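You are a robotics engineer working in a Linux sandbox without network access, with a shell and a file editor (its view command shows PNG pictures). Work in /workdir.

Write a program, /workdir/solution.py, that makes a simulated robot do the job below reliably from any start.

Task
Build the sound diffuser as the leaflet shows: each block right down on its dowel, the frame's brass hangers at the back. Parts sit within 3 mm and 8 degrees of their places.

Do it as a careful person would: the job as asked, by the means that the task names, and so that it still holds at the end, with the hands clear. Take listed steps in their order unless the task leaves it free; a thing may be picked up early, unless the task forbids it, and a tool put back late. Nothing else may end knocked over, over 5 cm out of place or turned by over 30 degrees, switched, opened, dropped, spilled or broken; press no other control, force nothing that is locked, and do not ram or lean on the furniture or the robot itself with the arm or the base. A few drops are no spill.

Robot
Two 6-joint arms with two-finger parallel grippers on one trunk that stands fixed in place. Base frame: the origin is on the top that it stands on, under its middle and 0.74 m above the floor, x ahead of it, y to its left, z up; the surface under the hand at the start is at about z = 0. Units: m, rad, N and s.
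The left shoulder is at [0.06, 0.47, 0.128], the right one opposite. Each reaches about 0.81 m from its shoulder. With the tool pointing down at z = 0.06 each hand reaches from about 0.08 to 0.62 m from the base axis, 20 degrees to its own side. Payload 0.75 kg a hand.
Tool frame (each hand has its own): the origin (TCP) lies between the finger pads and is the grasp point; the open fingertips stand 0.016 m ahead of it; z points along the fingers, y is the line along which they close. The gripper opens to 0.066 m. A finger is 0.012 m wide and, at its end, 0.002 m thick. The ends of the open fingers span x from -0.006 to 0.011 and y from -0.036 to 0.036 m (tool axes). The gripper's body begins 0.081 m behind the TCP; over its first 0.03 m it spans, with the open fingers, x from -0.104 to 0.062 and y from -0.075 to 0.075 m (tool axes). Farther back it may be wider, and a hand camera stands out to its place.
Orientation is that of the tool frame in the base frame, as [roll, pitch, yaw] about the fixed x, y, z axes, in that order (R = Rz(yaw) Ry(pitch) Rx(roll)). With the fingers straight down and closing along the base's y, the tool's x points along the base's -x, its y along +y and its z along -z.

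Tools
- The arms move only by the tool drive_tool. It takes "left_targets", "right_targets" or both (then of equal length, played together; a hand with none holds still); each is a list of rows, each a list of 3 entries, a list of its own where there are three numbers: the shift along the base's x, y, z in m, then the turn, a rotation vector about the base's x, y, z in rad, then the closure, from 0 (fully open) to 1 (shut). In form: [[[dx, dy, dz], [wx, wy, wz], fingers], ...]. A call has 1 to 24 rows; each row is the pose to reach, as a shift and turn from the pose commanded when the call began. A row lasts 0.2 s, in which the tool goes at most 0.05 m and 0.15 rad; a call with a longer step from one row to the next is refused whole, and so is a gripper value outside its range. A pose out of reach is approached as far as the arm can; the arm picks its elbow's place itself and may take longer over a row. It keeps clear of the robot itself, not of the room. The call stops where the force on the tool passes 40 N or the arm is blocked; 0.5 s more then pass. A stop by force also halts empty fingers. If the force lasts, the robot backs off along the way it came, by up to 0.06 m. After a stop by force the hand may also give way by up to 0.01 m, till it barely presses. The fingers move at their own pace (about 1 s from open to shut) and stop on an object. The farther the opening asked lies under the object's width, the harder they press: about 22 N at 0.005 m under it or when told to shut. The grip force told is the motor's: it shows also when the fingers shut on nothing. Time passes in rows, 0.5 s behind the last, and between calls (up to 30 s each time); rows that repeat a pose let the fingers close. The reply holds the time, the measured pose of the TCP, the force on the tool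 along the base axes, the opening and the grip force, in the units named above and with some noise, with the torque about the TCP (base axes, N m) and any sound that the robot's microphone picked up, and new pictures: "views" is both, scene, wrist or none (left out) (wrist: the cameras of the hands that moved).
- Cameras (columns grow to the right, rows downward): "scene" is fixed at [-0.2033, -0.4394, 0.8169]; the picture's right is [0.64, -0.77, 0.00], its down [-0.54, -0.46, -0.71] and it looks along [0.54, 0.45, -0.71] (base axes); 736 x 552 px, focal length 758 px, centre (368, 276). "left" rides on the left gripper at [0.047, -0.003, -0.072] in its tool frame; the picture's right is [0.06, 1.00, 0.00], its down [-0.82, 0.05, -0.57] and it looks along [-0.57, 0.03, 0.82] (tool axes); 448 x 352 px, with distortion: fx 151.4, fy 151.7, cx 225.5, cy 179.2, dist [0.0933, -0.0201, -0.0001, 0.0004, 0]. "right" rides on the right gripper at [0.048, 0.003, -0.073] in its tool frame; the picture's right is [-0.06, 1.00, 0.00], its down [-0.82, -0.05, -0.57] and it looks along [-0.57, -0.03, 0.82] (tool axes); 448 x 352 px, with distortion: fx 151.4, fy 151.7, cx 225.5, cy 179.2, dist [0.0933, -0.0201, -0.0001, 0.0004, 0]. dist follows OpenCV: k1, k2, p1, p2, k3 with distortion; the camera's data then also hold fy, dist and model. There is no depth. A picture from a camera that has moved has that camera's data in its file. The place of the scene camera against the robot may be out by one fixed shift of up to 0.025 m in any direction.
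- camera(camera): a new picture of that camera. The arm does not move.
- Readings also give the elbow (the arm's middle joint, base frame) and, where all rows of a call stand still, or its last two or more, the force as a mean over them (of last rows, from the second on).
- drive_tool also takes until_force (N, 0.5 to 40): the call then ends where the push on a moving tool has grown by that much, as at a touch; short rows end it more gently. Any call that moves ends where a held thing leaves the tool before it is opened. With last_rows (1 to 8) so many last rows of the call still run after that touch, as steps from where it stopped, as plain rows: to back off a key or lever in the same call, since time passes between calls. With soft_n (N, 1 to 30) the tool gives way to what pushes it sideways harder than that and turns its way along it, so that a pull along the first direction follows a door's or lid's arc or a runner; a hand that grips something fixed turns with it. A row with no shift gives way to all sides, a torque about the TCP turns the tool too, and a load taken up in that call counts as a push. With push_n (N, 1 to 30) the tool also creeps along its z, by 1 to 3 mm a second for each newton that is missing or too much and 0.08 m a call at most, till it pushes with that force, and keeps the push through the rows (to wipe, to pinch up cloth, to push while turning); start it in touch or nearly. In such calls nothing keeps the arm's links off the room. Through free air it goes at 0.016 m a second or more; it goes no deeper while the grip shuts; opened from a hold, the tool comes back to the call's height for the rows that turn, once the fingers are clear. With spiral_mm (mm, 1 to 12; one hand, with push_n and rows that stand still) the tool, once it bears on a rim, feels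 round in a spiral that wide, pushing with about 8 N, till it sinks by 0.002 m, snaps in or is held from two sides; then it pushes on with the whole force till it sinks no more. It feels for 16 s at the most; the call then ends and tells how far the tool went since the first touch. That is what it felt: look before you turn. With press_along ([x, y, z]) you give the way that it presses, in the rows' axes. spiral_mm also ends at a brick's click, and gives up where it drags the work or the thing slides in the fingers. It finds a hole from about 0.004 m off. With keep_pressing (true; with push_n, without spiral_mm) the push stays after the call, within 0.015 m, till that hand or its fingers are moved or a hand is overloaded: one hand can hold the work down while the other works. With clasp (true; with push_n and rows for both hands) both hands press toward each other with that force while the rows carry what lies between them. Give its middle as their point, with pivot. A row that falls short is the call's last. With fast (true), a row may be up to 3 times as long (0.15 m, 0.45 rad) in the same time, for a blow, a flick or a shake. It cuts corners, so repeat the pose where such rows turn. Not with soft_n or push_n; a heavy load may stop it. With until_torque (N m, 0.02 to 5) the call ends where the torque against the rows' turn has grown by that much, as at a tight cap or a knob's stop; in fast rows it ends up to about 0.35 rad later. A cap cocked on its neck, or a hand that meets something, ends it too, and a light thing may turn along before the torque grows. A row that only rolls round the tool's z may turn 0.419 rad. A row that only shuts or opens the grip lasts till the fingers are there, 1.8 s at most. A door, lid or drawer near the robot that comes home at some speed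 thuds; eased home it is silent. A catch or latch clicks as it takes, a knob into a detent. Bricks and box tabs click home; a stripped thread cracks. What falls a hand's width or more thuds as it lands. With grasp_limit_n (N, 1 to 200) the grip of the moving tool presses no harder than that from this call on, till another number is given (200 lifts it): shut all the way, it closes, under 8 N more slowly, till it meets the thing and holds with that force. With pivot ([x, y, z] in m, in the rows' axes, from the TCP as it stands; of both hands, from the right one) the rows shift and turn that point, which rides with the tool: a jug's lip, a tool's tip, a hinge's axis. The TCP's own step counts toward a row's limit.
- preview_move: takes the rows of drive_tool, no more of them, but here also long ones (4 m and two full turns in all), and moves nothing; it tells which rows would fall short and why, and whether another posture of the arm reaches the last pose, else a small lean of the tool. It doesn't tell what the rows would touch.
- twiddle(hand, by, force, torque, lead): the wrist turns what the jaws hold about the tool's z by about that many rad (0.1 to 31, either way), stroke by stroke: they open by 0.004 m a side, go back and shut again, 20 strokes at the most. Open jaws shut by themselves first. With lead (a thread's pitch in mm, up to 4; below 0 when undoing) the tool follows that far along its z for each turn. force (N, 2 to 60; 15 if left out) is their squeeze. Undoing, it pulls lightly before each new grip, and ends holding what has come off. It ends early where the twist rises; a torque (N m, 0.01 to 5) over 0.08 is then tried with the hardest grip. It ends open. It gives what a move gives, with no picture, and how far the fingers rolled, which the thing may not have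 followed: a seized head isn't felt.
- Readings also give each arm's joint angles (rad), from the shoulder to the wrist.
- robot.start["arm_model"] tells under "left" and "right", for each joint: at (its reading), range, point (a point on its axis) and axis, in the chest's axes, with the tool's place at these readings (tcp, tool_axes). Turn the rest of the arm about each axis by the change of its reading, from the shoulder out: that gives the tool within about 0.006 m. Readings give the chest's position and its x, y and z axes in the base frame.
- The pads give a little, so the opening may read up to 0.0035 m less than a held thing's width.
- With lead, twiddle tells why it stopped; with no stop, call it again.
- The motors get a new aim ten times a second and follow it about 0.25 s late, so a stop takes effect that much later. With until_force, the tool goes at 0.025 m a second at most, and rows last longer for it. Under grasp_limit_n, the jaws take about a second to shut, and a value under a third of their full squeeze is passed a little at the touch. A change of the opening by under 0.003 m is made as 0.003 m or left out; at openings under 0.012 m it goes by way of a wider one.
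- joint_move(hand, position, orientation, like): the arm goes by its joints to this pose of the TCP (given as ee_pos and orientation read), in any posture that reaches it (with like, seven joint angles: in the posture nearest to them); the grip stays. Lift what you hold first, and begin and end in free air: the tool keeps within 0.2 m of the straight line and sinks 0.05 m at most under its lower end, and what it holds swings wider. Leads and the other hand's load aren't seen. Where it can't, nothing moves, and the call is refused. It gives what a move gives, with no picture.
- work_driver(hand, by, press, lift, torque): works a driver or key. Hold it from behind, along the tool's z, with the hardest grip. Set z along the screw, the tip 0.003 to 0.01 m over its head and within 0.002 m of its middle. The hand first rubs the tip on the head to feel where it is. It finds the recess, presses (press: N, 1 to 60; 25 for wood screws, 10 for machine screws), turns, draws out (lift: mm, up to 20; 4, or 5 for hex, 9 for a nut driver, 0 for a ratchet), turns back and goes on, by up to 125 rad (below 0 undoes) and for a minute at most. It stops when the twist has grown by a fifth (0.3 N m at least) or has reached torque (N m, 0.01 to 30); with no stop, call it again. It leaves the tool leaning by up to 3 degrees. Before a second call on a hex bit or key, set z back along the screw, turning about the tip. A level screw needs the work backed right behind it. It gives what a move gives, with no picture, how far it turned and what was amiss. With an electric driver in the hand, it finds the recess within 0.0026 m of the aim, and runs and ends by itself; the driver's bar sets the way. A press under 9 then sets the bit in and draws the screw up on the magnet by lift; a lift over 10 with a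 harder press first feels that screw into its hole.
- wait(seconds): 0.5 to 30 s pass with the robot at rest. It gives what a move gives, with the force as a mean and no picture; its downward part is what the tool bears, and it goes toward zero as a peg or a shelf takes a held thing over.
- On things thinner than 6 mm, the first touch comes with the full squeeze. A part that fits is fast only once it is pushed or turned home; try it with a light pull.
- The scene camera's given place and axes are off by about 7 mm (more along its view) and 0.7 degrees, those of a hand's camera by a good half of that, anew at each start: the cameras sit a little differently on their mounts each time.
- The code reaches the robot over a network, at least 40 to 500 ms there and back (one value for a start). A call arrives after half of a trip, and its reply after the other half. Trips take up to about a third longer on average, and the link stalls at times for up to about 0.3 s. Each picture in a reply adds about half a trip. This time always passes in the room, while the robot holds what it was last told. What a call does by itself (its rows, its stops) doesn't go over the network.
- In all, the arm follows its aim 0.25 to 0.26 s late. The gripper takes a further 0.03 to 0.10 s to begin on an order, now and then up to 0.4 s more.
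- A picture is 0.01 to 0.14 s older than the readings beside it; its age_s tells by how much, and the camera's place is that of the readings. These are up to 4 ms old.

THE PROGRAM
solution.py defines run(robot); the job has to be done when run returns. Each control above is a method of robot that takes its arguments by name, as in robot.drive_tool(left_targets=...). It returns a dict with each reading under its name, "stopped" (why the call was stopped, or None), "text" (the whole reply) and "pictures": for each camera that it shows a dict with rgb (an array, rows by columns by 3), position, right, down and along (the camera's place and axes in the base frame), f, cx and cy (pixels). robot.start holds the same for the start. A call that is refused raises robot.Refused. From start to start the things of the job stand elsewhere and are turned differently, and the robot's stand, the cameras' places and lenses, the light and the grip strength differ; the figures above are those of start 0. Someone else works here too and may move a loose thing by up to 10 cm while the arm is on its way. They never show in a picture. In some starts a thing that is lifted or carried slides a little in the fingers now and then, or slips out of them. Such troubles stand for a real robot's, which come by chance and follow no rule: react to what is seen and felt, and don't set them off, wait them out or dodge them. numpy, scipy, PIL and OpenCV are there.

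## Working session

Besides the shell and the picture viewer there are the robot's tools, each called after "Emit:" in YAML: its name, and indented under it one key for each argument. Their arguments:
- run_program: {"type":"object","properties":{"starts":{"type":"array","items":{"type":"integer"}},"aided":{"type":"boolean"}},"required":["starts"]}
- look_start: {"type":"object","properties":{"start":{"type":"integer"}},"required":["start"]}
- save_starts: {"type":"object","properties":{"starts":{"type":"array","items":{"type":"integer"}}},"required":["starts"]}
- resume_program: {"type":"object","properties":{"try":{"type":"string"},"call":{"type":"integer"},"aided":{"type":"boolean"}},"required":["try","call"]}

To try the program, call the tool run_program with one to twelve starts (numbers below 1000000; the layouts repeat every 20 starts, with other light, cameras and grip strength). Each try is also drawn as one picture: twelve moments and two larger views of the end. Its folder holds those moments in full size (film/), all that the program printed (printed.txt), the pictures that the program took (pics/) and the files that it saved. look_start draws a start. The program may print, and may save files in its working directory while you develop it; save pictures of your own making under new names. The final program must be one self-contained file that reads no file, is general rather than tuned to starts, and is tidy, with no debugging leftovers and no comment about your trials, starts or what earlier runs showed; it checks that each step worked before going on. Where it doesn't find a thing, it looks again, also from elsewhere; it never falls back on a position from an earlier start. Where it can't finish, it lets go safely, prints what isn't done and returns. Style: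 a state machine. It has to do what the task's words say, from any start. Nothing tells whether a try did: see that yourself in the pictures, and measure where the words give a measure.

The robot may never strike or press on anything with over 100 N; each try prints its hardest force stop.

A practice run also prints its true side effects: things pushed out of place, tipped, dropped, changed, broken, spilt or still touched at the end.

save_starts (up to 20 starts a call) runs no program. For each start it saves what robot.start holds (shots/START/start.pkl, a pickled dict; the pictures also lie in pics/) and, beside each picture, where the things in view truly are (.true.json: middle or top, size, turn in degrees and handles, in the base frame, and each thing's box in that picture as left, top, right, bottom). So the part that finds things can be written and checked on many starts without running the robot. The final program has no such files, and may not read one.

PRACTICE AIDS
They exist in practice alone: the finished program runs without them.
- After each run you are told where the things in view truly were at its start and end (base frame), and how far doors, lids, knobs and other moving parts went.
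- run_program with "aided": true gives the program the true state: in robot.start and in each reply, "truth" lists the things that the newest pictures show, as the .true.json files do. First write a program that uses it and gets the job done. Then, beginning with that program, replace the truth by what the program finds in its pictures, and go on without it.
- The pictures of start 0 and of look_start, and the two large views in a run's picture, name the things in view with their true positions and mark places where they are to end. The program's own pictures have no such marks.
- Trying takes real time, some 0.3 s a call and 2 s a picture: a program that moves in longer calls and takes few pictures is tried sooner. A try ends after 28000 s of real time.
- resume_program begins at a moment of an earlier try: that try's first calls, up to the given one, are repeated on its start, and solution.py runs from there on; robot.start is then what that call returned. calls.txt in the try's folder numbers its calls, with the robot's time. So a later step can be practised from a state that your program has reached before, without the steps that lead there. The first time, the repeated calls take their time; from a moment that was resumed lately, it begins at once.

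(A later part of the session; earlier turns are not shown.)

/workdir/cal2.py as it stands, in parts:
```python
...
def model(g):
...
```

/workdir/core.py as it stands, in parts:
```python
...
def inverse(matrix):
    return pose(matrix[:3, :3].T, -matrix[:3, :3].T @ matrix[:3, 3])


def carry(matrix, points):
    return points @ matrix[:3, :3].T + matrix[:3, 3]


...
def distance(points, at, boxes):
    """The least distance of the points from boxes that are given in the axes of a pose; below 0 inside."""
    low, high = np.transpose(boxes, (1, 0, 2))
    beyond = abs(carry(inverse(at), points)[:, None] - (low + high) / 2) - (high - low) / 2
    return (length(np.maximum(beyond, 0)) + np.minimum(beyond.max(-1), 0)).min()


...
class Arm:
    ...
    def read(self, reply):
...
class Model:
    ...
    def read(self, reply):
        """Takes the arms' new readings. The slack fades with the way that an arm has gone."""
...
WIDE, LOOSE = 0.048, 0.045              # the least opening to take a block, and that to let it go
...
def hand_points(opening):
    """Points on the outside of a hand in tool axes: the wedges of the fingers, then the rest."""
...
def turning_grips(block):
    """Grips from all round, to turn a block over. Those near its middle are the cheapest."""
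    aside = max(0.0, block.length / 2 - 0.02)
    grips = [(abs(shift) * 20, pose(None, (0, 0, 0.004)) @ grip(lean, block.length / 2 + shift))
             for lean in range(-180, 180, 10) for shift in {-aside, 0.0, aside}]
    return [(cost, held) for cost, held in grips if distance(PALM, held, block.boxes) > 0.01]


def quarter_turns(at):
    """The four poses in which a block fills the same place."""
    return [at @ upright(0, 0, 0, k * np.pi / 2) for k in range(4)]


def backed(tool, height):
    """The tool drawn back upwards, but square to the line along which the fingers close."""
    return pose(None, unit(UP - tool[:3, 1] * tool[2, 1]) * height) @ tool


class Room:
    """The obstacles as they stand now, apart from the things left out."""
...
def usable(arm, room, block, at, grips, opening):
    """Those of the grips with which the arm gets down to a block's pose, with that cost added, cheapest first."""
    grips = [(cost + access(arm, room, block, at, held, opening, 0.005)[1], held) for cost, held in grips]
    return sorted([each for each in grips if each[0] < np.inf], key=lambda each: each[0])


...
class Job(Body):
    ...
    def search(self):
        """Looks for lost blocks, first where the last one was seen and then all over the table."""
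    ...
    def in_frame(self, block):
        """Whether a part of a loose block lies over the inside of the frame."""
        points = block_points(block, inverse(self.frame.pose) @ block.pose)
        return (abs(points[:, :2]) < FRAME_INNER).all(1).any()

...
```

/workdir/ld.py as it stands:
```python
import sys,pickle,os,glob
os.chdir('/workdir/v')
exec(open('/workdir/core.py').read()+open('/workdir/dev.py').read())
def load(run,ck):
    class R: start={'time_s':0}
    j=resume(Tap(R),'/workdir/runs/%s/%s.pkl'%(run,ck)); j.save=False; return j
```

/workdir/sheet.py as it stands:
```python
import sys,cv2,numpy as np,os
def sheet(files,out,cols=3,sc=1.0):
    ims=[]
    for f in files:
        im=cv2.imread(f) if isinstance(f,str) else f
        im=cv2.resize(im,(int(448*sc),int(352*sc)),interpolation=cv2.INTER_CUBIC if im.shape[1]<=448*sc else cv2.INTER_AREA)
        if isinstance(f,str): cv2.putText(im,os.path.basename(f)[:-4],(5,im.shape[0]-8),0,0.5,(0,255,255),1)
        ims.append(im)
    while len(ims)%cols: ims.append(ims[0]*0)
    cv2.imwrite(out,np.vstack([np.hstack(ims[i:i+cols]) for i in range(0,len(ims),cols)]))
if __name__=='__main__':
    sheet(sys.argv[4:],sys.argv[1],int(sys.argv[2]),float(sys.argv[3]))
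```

```bash
cd /workdir; python3 sheet.py v/a.jpg 2 1 runs/027_start36/o_03[89].jpg runs/027_start36/o_040.jpg runs/027_start39/o_086.jpg; cat > t10.py <<'E'
exec(open('/workdir/ld.py').read())
j=load('027_start36','ck_040_choose'); j.use=lambda arm: setattr(j,'arm',arm)
b=[b for b in j.model.loose if j.in_frame(b)][0]; print(b.pose, (inverse(j.frame.pose)@b.pose))
room=Room(j.model,b)
for arm in j.arms:
    u=usable(arm,room,b,b.pose,turning_grips(b),WIDE); print(arm.name,len(u))
    for c,held in sorted(turning_grips(b),key=lambda g:g[0]):
        for q,t in enumerate(quarter_turns(b.pose)):
            tool=t@inverse(held)
            if tool[2,2]<-0.6 and abs(tool[2,1])<.75 and arm.name=='right':
                P=hand_points(WIDE)
                cl=[(round(1e3*min(distance(carry(backed(tool,r),P),th.pose,th.boxes) for r in (0,.02,.05)),1),i) for i,th in enumerate(room.things)]
                print(q,tool[:3,2],sorted(cl)[:2])
print([(i,(t.place*1e3).round()) for i,t in enumerate(room.things)])
E
python3 t10.py; python3 - <<'E'
import re,glob,numpy as np
A=[];B=[]
for d in sorted(glob.glob('/workdir/runs/02[0167]_*')):
    st=None
    for l in open(d+'/log.txt'):
        if l.startswith('=='): st=l.split()[1]
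        elif 'WATCH' in l and st in('bring','insert','press','inspect'):
            m=re.search(r'fr \[.*?\] (\d+)',l)
            if int(m.group(1))>0: A.append((int(m.group(1)),d[-11:],l.split()[0]))
            m=re.search(r'\*([smlx])(\d+)',l)
            if m: B.append((int(m.group(2)),m.group(1),d[-11:],l.split()[0]))
print(len(A),sorted(A)[:14]); print(sorted(B)[:30])
E
```

```text
[[-0.12  0.33  0.94  0.26]
 [-0.54  0.77 -0.34 -0.05]
 [-0.84 -0.54  0.08  0.04]
 [ 0.    0.    0.    1.  ]] [[ 0.52 -0.74  0.42  0.1 ]
 [-0.16  0.39  0.9   0.  ]
 [-0.84 -0.54  0.08  0.04]
 [ 0.    0.    0.    1.  ]]
left 3
right 1
2 [ 0.37 -0.63 -0.68] [(np.float64(1.2), 0), (np.float64(2.4), 24)]
2 [ 0.21 -0.62 -0.76] [(np.float64(2.2), 24), (np.float64(5.8), 0)]
2 [ 0.05 -0.59 -0.81] [(np.float64(2.7), 24), (np.float64(6.7), 0)]
2 [-0.12 -0.54 -0.84] [(np.float64(3.0), 24), (np.float64(7.9), 0)]
2 [-0.28 -0.47 -0.84] [(np.float64(2.9), 24), (np.float64(8.1), 0)]
2 [-0.43 -0.39 -0.81] [(np.float64(2.3), 24), (np.float64(7.1), 0)]
2 [-0.57 -0.3  -0.77] [(np.float64(1.3), 24), (np.float64(6.2), 0)]
2 [-0.69 -0.19 -0.69] [(np.float64(1.0), 24), (np.float64(5.6), 0)]
2 [-0.79 -0.09 -0.6 ] [(np.float64(-4.9), 13), (np.float64(-0.9), 24)]
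0 [-0.79 -0.09 -0.6 ] [(np.float64(-8.8), 13), (np.float64(-2.3), 24)]
0 [-0.69 -0.19 -0.69] [(np.float64(-0.9), 24), (np.float64(0.8), 13)]
0 [-0.57 -0.3  -0.77] [(np.float64(-0.4), 24), (np.float64(5.9), 0)]
0 [-0.43 -0.39 -0.81] [(np.float64(0.7), 24), (np.float64(6.9), 0)]
0 [-0.28 -0.47 -0.84] [(np.float64(1.0), 24), (np.float64(8.1), 0)]
0 [-0.12 -0.54 -0.84] [(np.float64(1.6), 24), (np.float64(8.0), 0)]
0 [ 0.05 -0.59 -0.81] [(np.float64(1.7), 24), (np.float64(7.0), 0)]
0 [ 0.21 -0.62 -0.76] [(np.float64(1.4), 24), (np.float64(6.1), 0)]
0 [ 0.37 -0.63 -0.68] [(np.float64(1.9), 24), (np.float64(5.5), 0)]
[(0, array([246.,  49.,  -0.])), (1, array([334., 395.,   4.])), (2, array([256., 241.,   4.])), (3, array([334., 255.,   4.])), (4, array([195., 253.,   4.])), (5, array([334., 326.,   4.])), (6, array([190., 391.,   3.])), (7, array([192., 322.,   3.])), (8, array([263., 322.,   3.])), (9, array([ 336., -285.,    5.])), (10, array([263., 393.,   4.])), (11, array([ 348., -222.,    5.])), (12, array([ 275., -223.,    5.])), (13, array([ 346., -152.,    5.])), (14, array([ 207., -150.,    5.])), (15, array([ 270., -140.,    5.])), (16, array([ 276., -292.,    5.])), (17, array([215., -51.,  15.])), (18, array([0., 0., 0.])), (19, array([ 60., 470.,   0.])), (20, array([  60., -470.,    0.])), (21, array([506., 115., -22.])), (22, array([200., 730.,   0.])), (23, array([ 200., -650.,    0.])), (24, array([246.,  49.,  -0.]))]
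1986 [(4, '021_start19', '163'), (4, '021_start20', '273'), (6, '021_start23', '307'), (7, '021_start20', '204'), (8, '021_start18', '188'), (8, '021_start19', '109'), (9, '021_start20', '159'), (10, '021_start20', '85'), (10, '021_start23', '185'), (12, '021_start23', '70'), (15, '021_start18', '206'), (15, '021_start20', '46'), (15, '021_start23', '203'), (15, '021_start23', '203')]
[(38, 'm', '021_start23', '203'), (54, 'm', '026_start34', '116'), (60, 'l', '026_start34', '256'), (60, 'l', '026_start34', '258'), (62, 'l', '026_start34', '255'), (63, 'l', '026_start30', '334'), (63, 'l', '026_start34', '262'), (63, 'x', '027_start29', '502'), (64, 'l', '026_start30', '327'), (64, 'm', '020_start31', '111'), (64, 'm', '021_start18', '137'), (65, 'l', '020_start13', '203'), (65, 'l', '021_start18', '263'), (65, 'l', '027_start38', '275'), (65, 'm', '026_start34', '118'), (65, 'x', '020_start31', '294'), (65, 'x', '026_start33', '429'), (66, 'l', '026_start33', '256'), (66, 'l', '026_start33', '258'), (66, 'l', '027_start29', '371'), (66, 'l', '027_start29', '374'), (66, 'l', '027_start35', '376'), (66, 'l', '027_start39', '337'), (66, 'm', '020_start25', '110'), (67, 'l', '026_start33', '255'), (67, 'm', '020_start17', '106'), (67, 'm', '021_start19', '117'), (67, 'x', '027_start38', '341'), (68, 'l', '020_start16', '217'), (68, 'l', '020_start17', '213')]
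```

View /workdir/v/a.jpg

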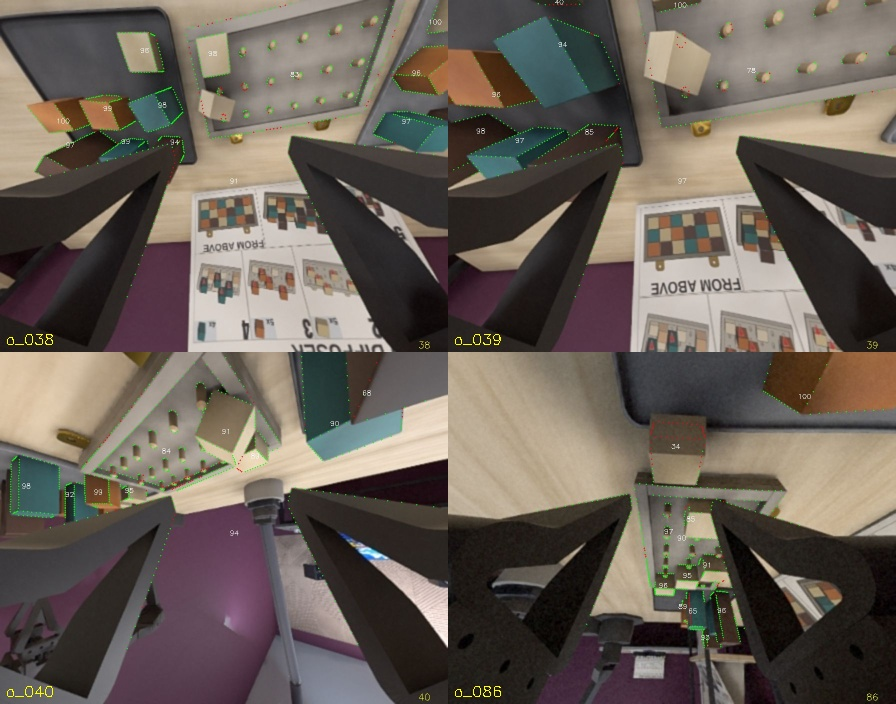

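```bash
cd /workdir && wc -l src/*.py && cat src/80_job.py
```

```text
   127 src/00_head.py
   192 src/10_things.py
   192 src/20_picture.py
   215 src/30_arm.py
   244 src/40_filter.py
   317 src/50_search.py
   221 src/60_room.py
   175 src/70_body.py
   516 src/80_job.py
  2199 total


# ---------------------------------------------------------------- the job

SLID = spread((0.001, 0.0003, 0.001), (0.3 * DEG, 1.2 * DEG, 0.5 * DEG))    # how a block may shift in the fingers
PUSHED = spread((0.001, 0.001, 0), (0, 0, 0.4 * DEG))                       # and the frame when it is touched
ASTRAY = spread((0.004, 0.004, 0), (0, 0, 4 * DEG)), spread(0.003, 6 * DEG)  # and a loose block: flat, or tipped
FEELERS = np.array([(0, 0), (0, 0), (1, 0), (-1, 0), (0, 1), (0, -1)]) * 0.001
BLOCKED = 5.5                   # the push in N at which a block stands on something
PATIENCE = 12                   # setbacks and detours with no block seated, after which the job is given up
DOWEL_SPAN = PITCH + 2 * DOWEL_RADIUS


class Job(Body):
    """The state machine. Each state is a method that gives the next one."""

    def __init__(self, robot):
        super().__init__(robot)
        self.frame = self.model.frame
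        self.block = self.held = None   # the block to be taken, with its planned pose in tool axes,
        self.cell = self.spot = None    # and where that goes: to a cell, or else to a pose on the table
        self.quarter = 0                # the quarter turn in which the block is taken or put
        self.last_seen = np.array([0.3, 0.0, 0.0])
        self.fruitless = 0              # setbacks and detours since a block was last seated
        self.fumbles = 0                # setbacks with the block that is in the hand
        self.inspected = False

    def run(self):
        state = self.survey
        while state and self.fruitless < PATIENCE + 6:
            try:
                state = state()
            except (Setback, self.robot.Refused, ValueError) as trouble:
                print("Setback:", trouble)
                self.fruitless += 1
                self.fumbles += 1
                state = self.recover
        self.report()

    # ---- looking round

    def survey(self):
        """Finds the frame with each arm's camera, and with it the arm's errors; then the leaflet and the blocks."""
        for arm in self.arms:
            self.use(arm)
            self.locate_frame()
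            x, y = self.frame.place[:2]
            if arm is self.arms[0]:
                self.read_hangers()
                self.lookout(x - 0.02, y + 0.02, 0.2, 0, 25 * DEG)
                find_leaflet(self.model, self.picture)
            self.lookout(x, y + 0.05 * arm.side, 0.2, -arm.side * 70 * DEG, 15 * DEG)
            for ahead, aside in ((-0.03, 0.27), (0.03, 0.23), (0.07, 0.31)):
                self.scan(x + ahead, y + aside * arm.side)
            self.keep_over_table()
        self.ground.stands = [block.place for block in self.model.loose]
        return self.search

    def locate_frame(self):
        """Looks for the frame from one place after another, at last in every direction."""
        known = self.frame.local is not None
        x, y = self.frame.place[:2] if known else (0.28, 0.07)
        yaw = yaw_of(self.frame.pose) if known else -np.pi / 2
        for widest in (24, 88):
            for ahead, aside in ((0.01, 0.02), (-0.06, 0), (0.07, 0), (0, 0.08), (0, -0.08), (-0.11, 0.03)):
                self.travel(self.view(x + ahead, y + aside * self.arm.side, 0.25), look=True)
                if find_frame(self.model, self.arm, self.picture, yaw + np.arange(-widest, widest + 1, 4) * DEG):
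                    self.watch()
                    return
        raise Setback("the frame is not to be seen")

    def read_hangers(self):
        """Looks on which side the bare frame's hangers are."""
        x, y = self.frame.place[:2]
        votes = np.zeros(2)
        for ahead in (0.03, -0.03, 0.09):
            self.lookout(x + ahead, y, 0.22)
            votes += hanger_votes(self.frame, self.picture)
            if abs(votes[1] - votes[0]) > 0.05:
                break
        if votes[1] > votes[0]:
            self.frame.local = self.frame.local @ upright(0, 0, 0, np.pi)

    def forget_missing(self):
        """Forgets the loose blocks near the hand that the last picture should show and doesn't. Gives them."""
        missing = [block for block in self.model.loose if block.match is not None and block.match < 0.42
                   and length((block.place - self.arm.camera[:3, 3])[:2]) < 0.2]
        for block in missing:
            self.model.lose(block)
        return missing

    def scan(self, x, y):
        """Looks down near a place. Forgets the loose blocks that are gone, and finds those that stand there."""
        self.lookout(x, y, 0.24)
        self.forget_missing()
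        picture = self.picture
        found = find_standing(self.model, self.arm, picture, picture.camera[:3, 3] + (0.05, 0, 0), 0.17)
        if found:
            self.watch()
        for block in [block for block in found if (block.match or 0) < 0.85]:
            self.lookout(*block.place[:2], 0.18)
            if (block.match or 0) < SURE:
                self.model.lose(block)
        return picture

    def search(self):
        """Looks for lost blocks, first where the last one was seen and then all over the table."""
        border = self.frame.place[1] - 0.06
        places = sorted(itertools.product((0.14, 0.28, 0.4), np.arange(-0.37, 0.5, 0.14)), key=lambda place: (
            length(place - self.last_seen[:2]) + 0.15 * ((place[1] < border) != (self.last_seen[1] < border))))
        first = self.last_seen[:2] - (turn(UP * 2.4 * self.fruitless) @ (0.02, 0, 0))[:2]
        for x, y in [first] + places:
            if not self.model.lost:
                break
            self.use(self.arms[int(y < border)])
            picture = self.scan(x, y)
            for kind in {block.kind for block in self.model.lost}:
                for place in suspects(self.model, picture, kind):
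                    for block in [block for block in self.model.lost if block.kind == kind][:1]:
                        self.examine(block, place)
        return self.choose

    def examine(self, block, place):
        """Looks closely for a lost block at a place. Then checks it from the side, and finds the end with the hole."""
        if not (self.gaze(place, UP, (0.17, 0.21, 0.25))
                and find_fallen(self.model, self.arm, self.picture, block, place)):
            return
        for end in sorted((block.pose, block.flipped(block.pose)), key=lambda end: end[2, 2]):
            if end[2, 2] < 0.3 and self.gaze(end[:3, 3], -end[:3, 2], (0.13, 0.16, 0.2), (20, 35, 50)):
                if (block.match or 0) < 0.72:
                    self.model.lose(block)
                    return
                if self.read_hole(block) is not None:
                    return

    def read_hole(self, block):
        """Swaps a block's ends if the last picture shows that its hole is in the other one. Gives whether it
        had to, or None if the picture shows neither end."""
        for is_top, end in enumerate((block.pose, block.flipped(block.pose))):
            hole = shows_hole(self.model, self.picture, end)
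            if hole is not None:
                swap = hole == is_top
                if swap:
                    self.model.put(block, None, block.flipped(block.pose), spread(0.001, 1 * DEG))
                return swap
        return None

    # ---- turning the frame

    def turn_frame(self):
        """Lifts the bare frame by its two middle dowels and turns it till the hangers are at the back."""
        frame, model = self.frame, self.model
        self.use(min(self.arms, key=lambda arm: length(arm.shoulder - frame.place)))
        arm, room = self.arm, Room(model, frame)
        outline = np.vstack([rectangle(FRAME_OUTER, z, 0.01)[0] for z in (0, RIM_Z)])
        for way in frame_ways(frame):
            held = inverse(way[0]) @ frame.pose
            if arm.traces(way) and room.clearance(np.vstack([carry(held, outline), PALM]), way[1:]) > 0.006:
                break
        else:
            raise Setback("the frame has no room to turn")
        arm.closure = 0.0
        for height in (0.06, 0.02):
            self.travel(raised(frame.pose @ inverse(held), height), look=True)
            if not self.sees(frame, 4 * PUSHED):
                raise Setback("the frame is not where it was")
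        self.move(frame.pose @ inverse(held), speed=0.01)
        self.set_opening(0.0)
        if abs(arm.opening - DOWEL_SPAN) > 0.005:
            raise Setback("the fingers have missed the dowels")
        model.put(frame, arm, held, np.zeros(6))
        for tool in way[1:]:
            self.move(tool, free=False)
        return self.lower_frame

    def lower_frame(self):
        """Puts the frame down where it hangs, and looks how it lies."""
        arm, frame = self.arm, self.frame
        held, flat = frame.local, upright(*frame.place[:2], 0, yaw_of(frame.pose))
        self.model.put(frame, None, flat, spread((0.01, 0.01, 2e-4), (1e-4, 1e-4, 0.05)))
        if abs(arm.opening - DOWEL_SPAN) < 0.005:
            self.move(flat @ inverse(held), speed=0.006, free=False)
        self.set_opening(FULL_OPENING)
        self.move(raised(arm.pose, 0.06), free=False)
        self.locate_frame()
        self.read_hangers()
        self.fruitless += 1
        return self.choose

    # ---- choosing the next move

    def cell_pose(self, cell):
        return self.frame.pose @ pose(None, cell_place(cell))

    def open_cells(self, kind):
        return [cell for cell in CELLS if cell not in self.frame.seated and LEAFLET[cell[0]][cell[1]] == kind]

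    def hangers_at_back(self):
        return abs(wrapped(yaw_of(self.frame.pose) + np.pi / 2)) < 25 * DEG

    def in_frame(self, block):
        """Whether a part of a loose block lies over the inside of the frame."""
        points = block_points(block, inverse(self.frame.pose) @ block.pose)
        return (abs(points[:, :2]) < FRAME_INNER).all(1).any()

    def choose(self):
        """Picks the next move: a block of the leaflet's present step to a cell, or else a detour."""
        kinds = [kind for kind in range(4) if self.open_cells(kind)]
        if self.fruitless >= PATIENCE:
            return self.finish
        if not kinds:
            return self.inspect
        if not self.frame.seated and not self.hangers_at_back():
            return self.turn_frame
        due = [block for block in self.model.loose if block.kind == kinds[0]]
        strays = [block for block in self.model.loose if self.in_frame(block)]
        blocks = strays or due
        if not blocks:
            raise Setback("no %s block is to be seen" % NAMES[kinds[0]])
        if len(strays) < 2 and self.plan_seating([block for block in blocks if block in due]):
            return self.approach
        self.fruitless += 1
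        if any(self.plan_detour(block) for block in blocks) or any(self.plan_clearing(block) for block in blocks):
            return self.approach
        for block in blocks:
            self.last_seen = block.place
            self.model.lose(block)
        raise Setback("no arm gets at the %s block" % NAMES[blocks[0].kind])

    def adopt(self, arm, block, grips, cell, spot):
        """Takes up a plan with the first of the grips, if there is any."""
        if grips:
            self.use(arm)
            self.block, self.held, self.cell, self.spot = block, grips[0][1], cell, spot
        return bool(grips)

    def plan_seating(self, blocks):
        """Plans to take one of the blocks straight to a cell. Each arm begins on its own side."""
        def rank(option):
            arm, block, cell = option
            return ((block.place[1] - self.frame.place[1]) * arm.side < 0, arm is not self.arm,
                    -self.cell_pose(cell)[1, 3] * arm.side, block.place[0])

        options = [(arm, block, cell) for arm in self.arms for block in blocks for cell in self.open_cells(block.kind)]
        return any(self.adopt(arm, block, transfers(arm, Room(self.model, block), block, block.pose,
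                                                    self.cell_pose(cell), top_grips(block)), cell, None)
                   for arm, block, cell in sorted(options, key=rank))

    def plan_detour(self, block, hindered=None):
        """Plans to put a block where an arm can take it a stage further: from its head to its side, from there
        to its foot, and from there to a cell. A block that hinders another only has to get away from that."""
        room = Room(self.model, block)
        standing, lying, inverted = resting_places(block, [
            spot for spot in self.ground.spots(room, self.arms)
            if not hindered or length(spot[:3, 3] - hindered.middle) > 0.14])
        cells = [self.cell_pose(cell) for cell in self.open_cells(block.kind)]
        grips = top_grips(block) if tilt_of(block.pose) < 10 * DEG else turning_grips(block)
        arms = [(arm, usable(arm, room, block, block.pose, grips, WIDE))
                for arm in sorted(self.arms, key=lambda arm: length(arm.shoulder - block.place))]
        for spots, goals, next_grips in ((standing, cells, top_grips), (lying, standing[:6], turning_grips),
                                         (inverted, lying[:8], turning_grips)):
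            for spot, (arm, grips) in itertools.product(spots, arms):
                grips = usable(arm, room, block, spot, grips, LOOSE)
                if grips and (hindered or any(transfers(each, room, block, spot, goal, next_grips(block))
                                              for goal in goals for each in self.arms)):
                    return self.adopt(arm, block, grips, None, spot)
        return False

    def plan_clearing(self, block):
        """Plans to take away a neighbour that keeps the hands from a block."""
        others = sorted(self.model.loose, key=lambda other: length(other.middle - block.middle))[1:5]
        grips, tried = top_grips(block) + turning_grips(block), []
        for gone in itertools.chain(*(itertools.combinations(others, count) for count in range(5))):
            room = Room(self.model, block, *gone)
            if any(usable(arm, room, block, block.pose, grips, WIDE) for arm in self.arms):
                if not gone or any(self.plan_detour(other, block) for other in gone if other not in tried):
                    return bool(gone)
                tried += gone
        return False

    # ---- taking a block

    def grip_pose(self, height=0.0):
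        return backed(quarter_turns(self.block.pose)[self.quarter] @ inverse(self.held), height)

    def approach(self):
        """Goes above the block and checks that it and its neighbours are still there."""
        arm, block, room = self.arm, self.block, Room(self.model, self.block)
        self.last_seen = block.place
        self.quarter = access(arm, room, block, block.pose, self.held, WIDE)[0]
        if self.quarter is None:
            raise Setback("the hand has no room at the block")
        spare = room.clearance(hand_points(WIDE), [self.grip_pose()]) - (WIDE / 2 - HALF)
        arm.closure = 1 - (WIDE + np.clip(spare, 0, 0.012)) / FULL_OPENING
        for height in (0.055, 0.04):
            self.travel(self.grip_pose(height), look=True)
            if self.check_target(0.008):
                if self.read_hole(block):
                    raise Setback("the block is the wrong way round")
                if self.forget_missing():
                    raise Setback("another block is not where it was")
                return self.grasp
        self.model.lose(block)
        raise Setback("the block is not where it was")

    def check_target(self, tolerance):
        """Gives whether the last picture shows the block to be taken. It must not call for a new plan."""
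        before = self.block.pose
        seen = self.sees(self.block, *ASTRAY, enough=0.74)
        if seen and apart(self.block.pose, before, 0.06) > tolerance:
            raise Setback("the block lies otherwise than it seemed")
        return seen

    def grasp(self):
        """Goes down by sight, shuts the fingers and lifts the block."""
        arm, block, model = self.arm, self.block, self.model
        for height in (0.032, 0.0):
            self.move(self.grip_pose(height), look=True)
            if not self.check_target(0.005):
                model.lose(block)
                raise Setback("the block is not in line with the fingers")
        if apart(self.grip_pose(), arm.pose, 0.06) > 0.002:
            self.move(self.grip_pose())
        if apart(self.grip_pose(), arm.pose, 0.06) > 0.005:
            raise Setback("the fingers do not get to the block")
        self.set_opening(0.0)
        if abs(arm.opening - 2 * HALF) > 0.004:
            raise Setback("the fingers have missed the block")
        held = inverse(arm.pose) @ quarter_turns(block.pose)[self.quarter]
        held[1, 3] = 0
        model.put(block, arm, held, spread(0.002, 2 * DEG))
        self.fumbles = 0
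        rise = Room(model).headroom(block_points(block, held), arm.pose, HOVER)
        self.move(raised(arm.pose, max(rise, 0.03)), look=True)
        self.check_block()
        return self.bring

    # ---- putting it down

    def goal(self):
        return quarter_turns(self.spot if self.cell is None else self.cell_pose(self.cell))[self.quarter]

    def put_pose(self, height, offset=(0, 0)):
        shift = pose(None, self.frame.pose[:3, :2] @ offset + UP * height)
        return shift @ self.goal() @ inverse(self.block.local)

    def misfit(self, offset=(0, 0)):
        """How the held block lies against its goal."""
        return gap(self.block.pose, pose(None, self.frame.pose[:3, :2] @ offset) @ self.goal())

    def check_block(self):
        """Takes in the last picture, and makes sure of how the block sits in the fingers."""
        self.model.loosen(self.block, SLID)
        self.watch()
        if self.match(self.block, 4 * SLID, 10 * SLID, enough=0.88) < 0.5:
            raise Setback("the block is not in the fingers as it was")

    def check_both(self):
        """Likewise, and makes sure of the frame if the block is on its way into it."""
        self.model.loosen(self.frame, PUSHED)
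        self.check_block()
        if self.cell and self.match(self.frame, 4 * PUSHED) < SURE:
            raise Setback("the frame is not where it was")

    def bring(self):
        """Carries the block till it hovers over its goal."""
        arm, block, room = self.arm, self.block, Room(self.model)
        self.quarter = 0
        self.quarter = access(arm, room, block, self.goal(), block.local, LOOSE)[0]
        if self.quarter is None:
            return self.stow
        rise = room.headroom(block_points(block, block.local), self.put_pose(0), HOVER)
        self.travel(self.put_pose(max(rise, HOVER)), look=True)
        self.check_both()
        return self.insert if self.cell else self.set_down

    def line_up(self, height, offset):
        """Brings the block's foot to a height, and by sight to an offset from the dowel."""
        for attempt in range(6):
            self.move(self.put_pose(height, offset), speed=0.01, look=attempt == 0)
            if attempt == 0:
                self.check_both()
            misfit = self.misfit(offset)
            if length(misfit[:2]) < 0.0012 + 0.0003 * attempt and length(misfit[3:]) < (1 + 0.3 * attempt) * DEG:
                return
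        raise Setback("the block does not come into line")

    def push_past(self, height, offset):
        """Lowers the block gently. Gives whether its foot gets under the height."""
        for beyond in (0.003, 0.006, 0.009):
            self.move(self.put_pose(height - beyond, offset), speed=0.005, free=False)
            if self.misfit()[2] < height:
                return True
            if self.arm.force[2] > BLOCKED:
                break
        self.move(raised(self.arm.pose, 0.007), speed=0.005, free=False)
        return False

    def insert(self):
        """Takes the block down past its neighbours' tops and onto the dowel, a short push at a time."""
        for height, offset in passes(self.frame, self.cell):
            for feeler in FEELERS:
                self.line_up(height + 0.005, offset + feeler)
                if self.push_past(height - 0.0035, offset + feeler):
                    break
            else:
                raise Setback("the block does not go down")
        return self.press

    def press(self):
        """Pushes the block down to the frame's floor."""
        for depth in (0.004, 0.007, 0.01):
            self.move(self.put_pose(-depth), speed=0.006, free=False, look=True)
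            self.check_both()
            if self.misfit()[2] < 0.0016:
                return self.release
        raise Setback("the block sticks on its dowel")

    def set_down(self):
        self.line_up(0.008, np.zeros(2))
        self.move(self.put_pose(-0.003), speed=0.005, free=False)
        return self.release

    def release(self):
        """Lets go, withdraws and checks how the block stands."""
        arm, block, model, goal = self.arm, self.block, self.model, self.goal()
        self.last_seen = goal[:3, 3]
        self.set_opening(LOOSE)
        if self.cell:
            model.seat(block, self.cell, goal)
            model.loosen(self.frame, PUSHED)
        else:
            model.put(block, None, goal, spread(0.001, 1 * DEG))
        self.move(raised(arm.pose, 0.045), look=True)
        seen, misfit = self.sees(block, spread(0.002, 3 * DEG)), self.misfit()
        if not seen or self.cell and (length(misfit[:3]) > 0.003 or length(misfit[3:]) > 5 * DEG):
            model.lose(block)
            raise Setback("the block is not where it was put")
        if self.cell:
            self.fruitless = 0
        return self.choose

    # ---- trouble, and the end

    def recover(self):
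        """Gets the hand clear and finds out how things stand."""
        arm, model = self.arm, self.model
        if self.frame.parent is arm:
            return self.lower_frame
        if self.load and abs(arm.opening - 2 * HALF) > 0.008:
            self.last_seen = self.load.middle
            model.lose(self.load)
        if self.load and self.fumbles > 4:
            return self.let_go
        if not self.load:
            self.set_opening(np.clip(arm.opening + 0.004, LOOSE, FULL_OPENING))
        for rise in np.arange(0.17 - arm.pose[2, 3], 0.005, -0.02):
            if arm.line(raised(arm.pose, rise), arm.joints) is not None:
                self.move(raised(arm.pose, rise), free=False)
                break
        if self.load and (self.fumbles > 2 or self.fruitless >= PATIENCE):
            return self.stow
        if self.fruitless >= PATIENCE:
            return self.finish
        if not all(each.registered for each in self.arms):
            return self.survey
        self.locate_frame()
        return self.bring if self.load else self.search

    def stow(self):
        """Finds a place on the table for a held block that doesn't get to its goal."""
        block, room = self.block, Room(self.model)
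        self.cell = None
        self.fruitless += 1
        for self.spot in itertools.chain(*resting_places(block, self.ground.spots(room, [self.arm]))):
            if usable(self.arm, room, block, self.spot, [(0, block.local)], LOOSE):
                return self.bring
        return self.let_go

    def let_go(self):
        """The last resort with a held block: lowers it over a free spot till it touches, and opens the fingers."""
        arm, block = self.arm, self.block
        for spot in self.ground.spots(Room(self.model), [arm]):
            with contextlib.suppress(Setback):
                self.travel(pose(None, (spot[:3, 3] - block.middle) * (1, 1, 0)) @ arm.pose)
                break
        self.last_seen = block.middle
        self.lower_to_touch(block_points(block, block.pose)[:, 2].min() + 0.005)
        self.model.lose(block)
        self.set_opening(LOOSE)
        return self.recover

    def inspect(self):
        """Looks at the whole diffuser from above."""
        self.lookout(*self.frame.place[:2], 0.24)
        if self.match(self.frame, 4 * PUSHED) < SURE:
            raise Setback("the diffuser does not look as it should")
        self.inspected = True
        return self.finish

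    def finish(self):
        for arm in self.arms:
            self.park(arm)

    def report(self):
        """Prints what is not done."""
        if self.frame.local is None or not self.hangers_at_back():
            print("Not done: the frame does not lie with its hangers at the back.")
        for kind, name in enumerate(NAMES):
            if self.open_cells(kind):
                print("Not done: %d of the %s blocks." % (len(self.open_cells(kind)), name))
        print("The diffuser is built." if self.inspected else "The diffuser has not passed the last look.")


def run(robot):
    Job(robot).run()
```

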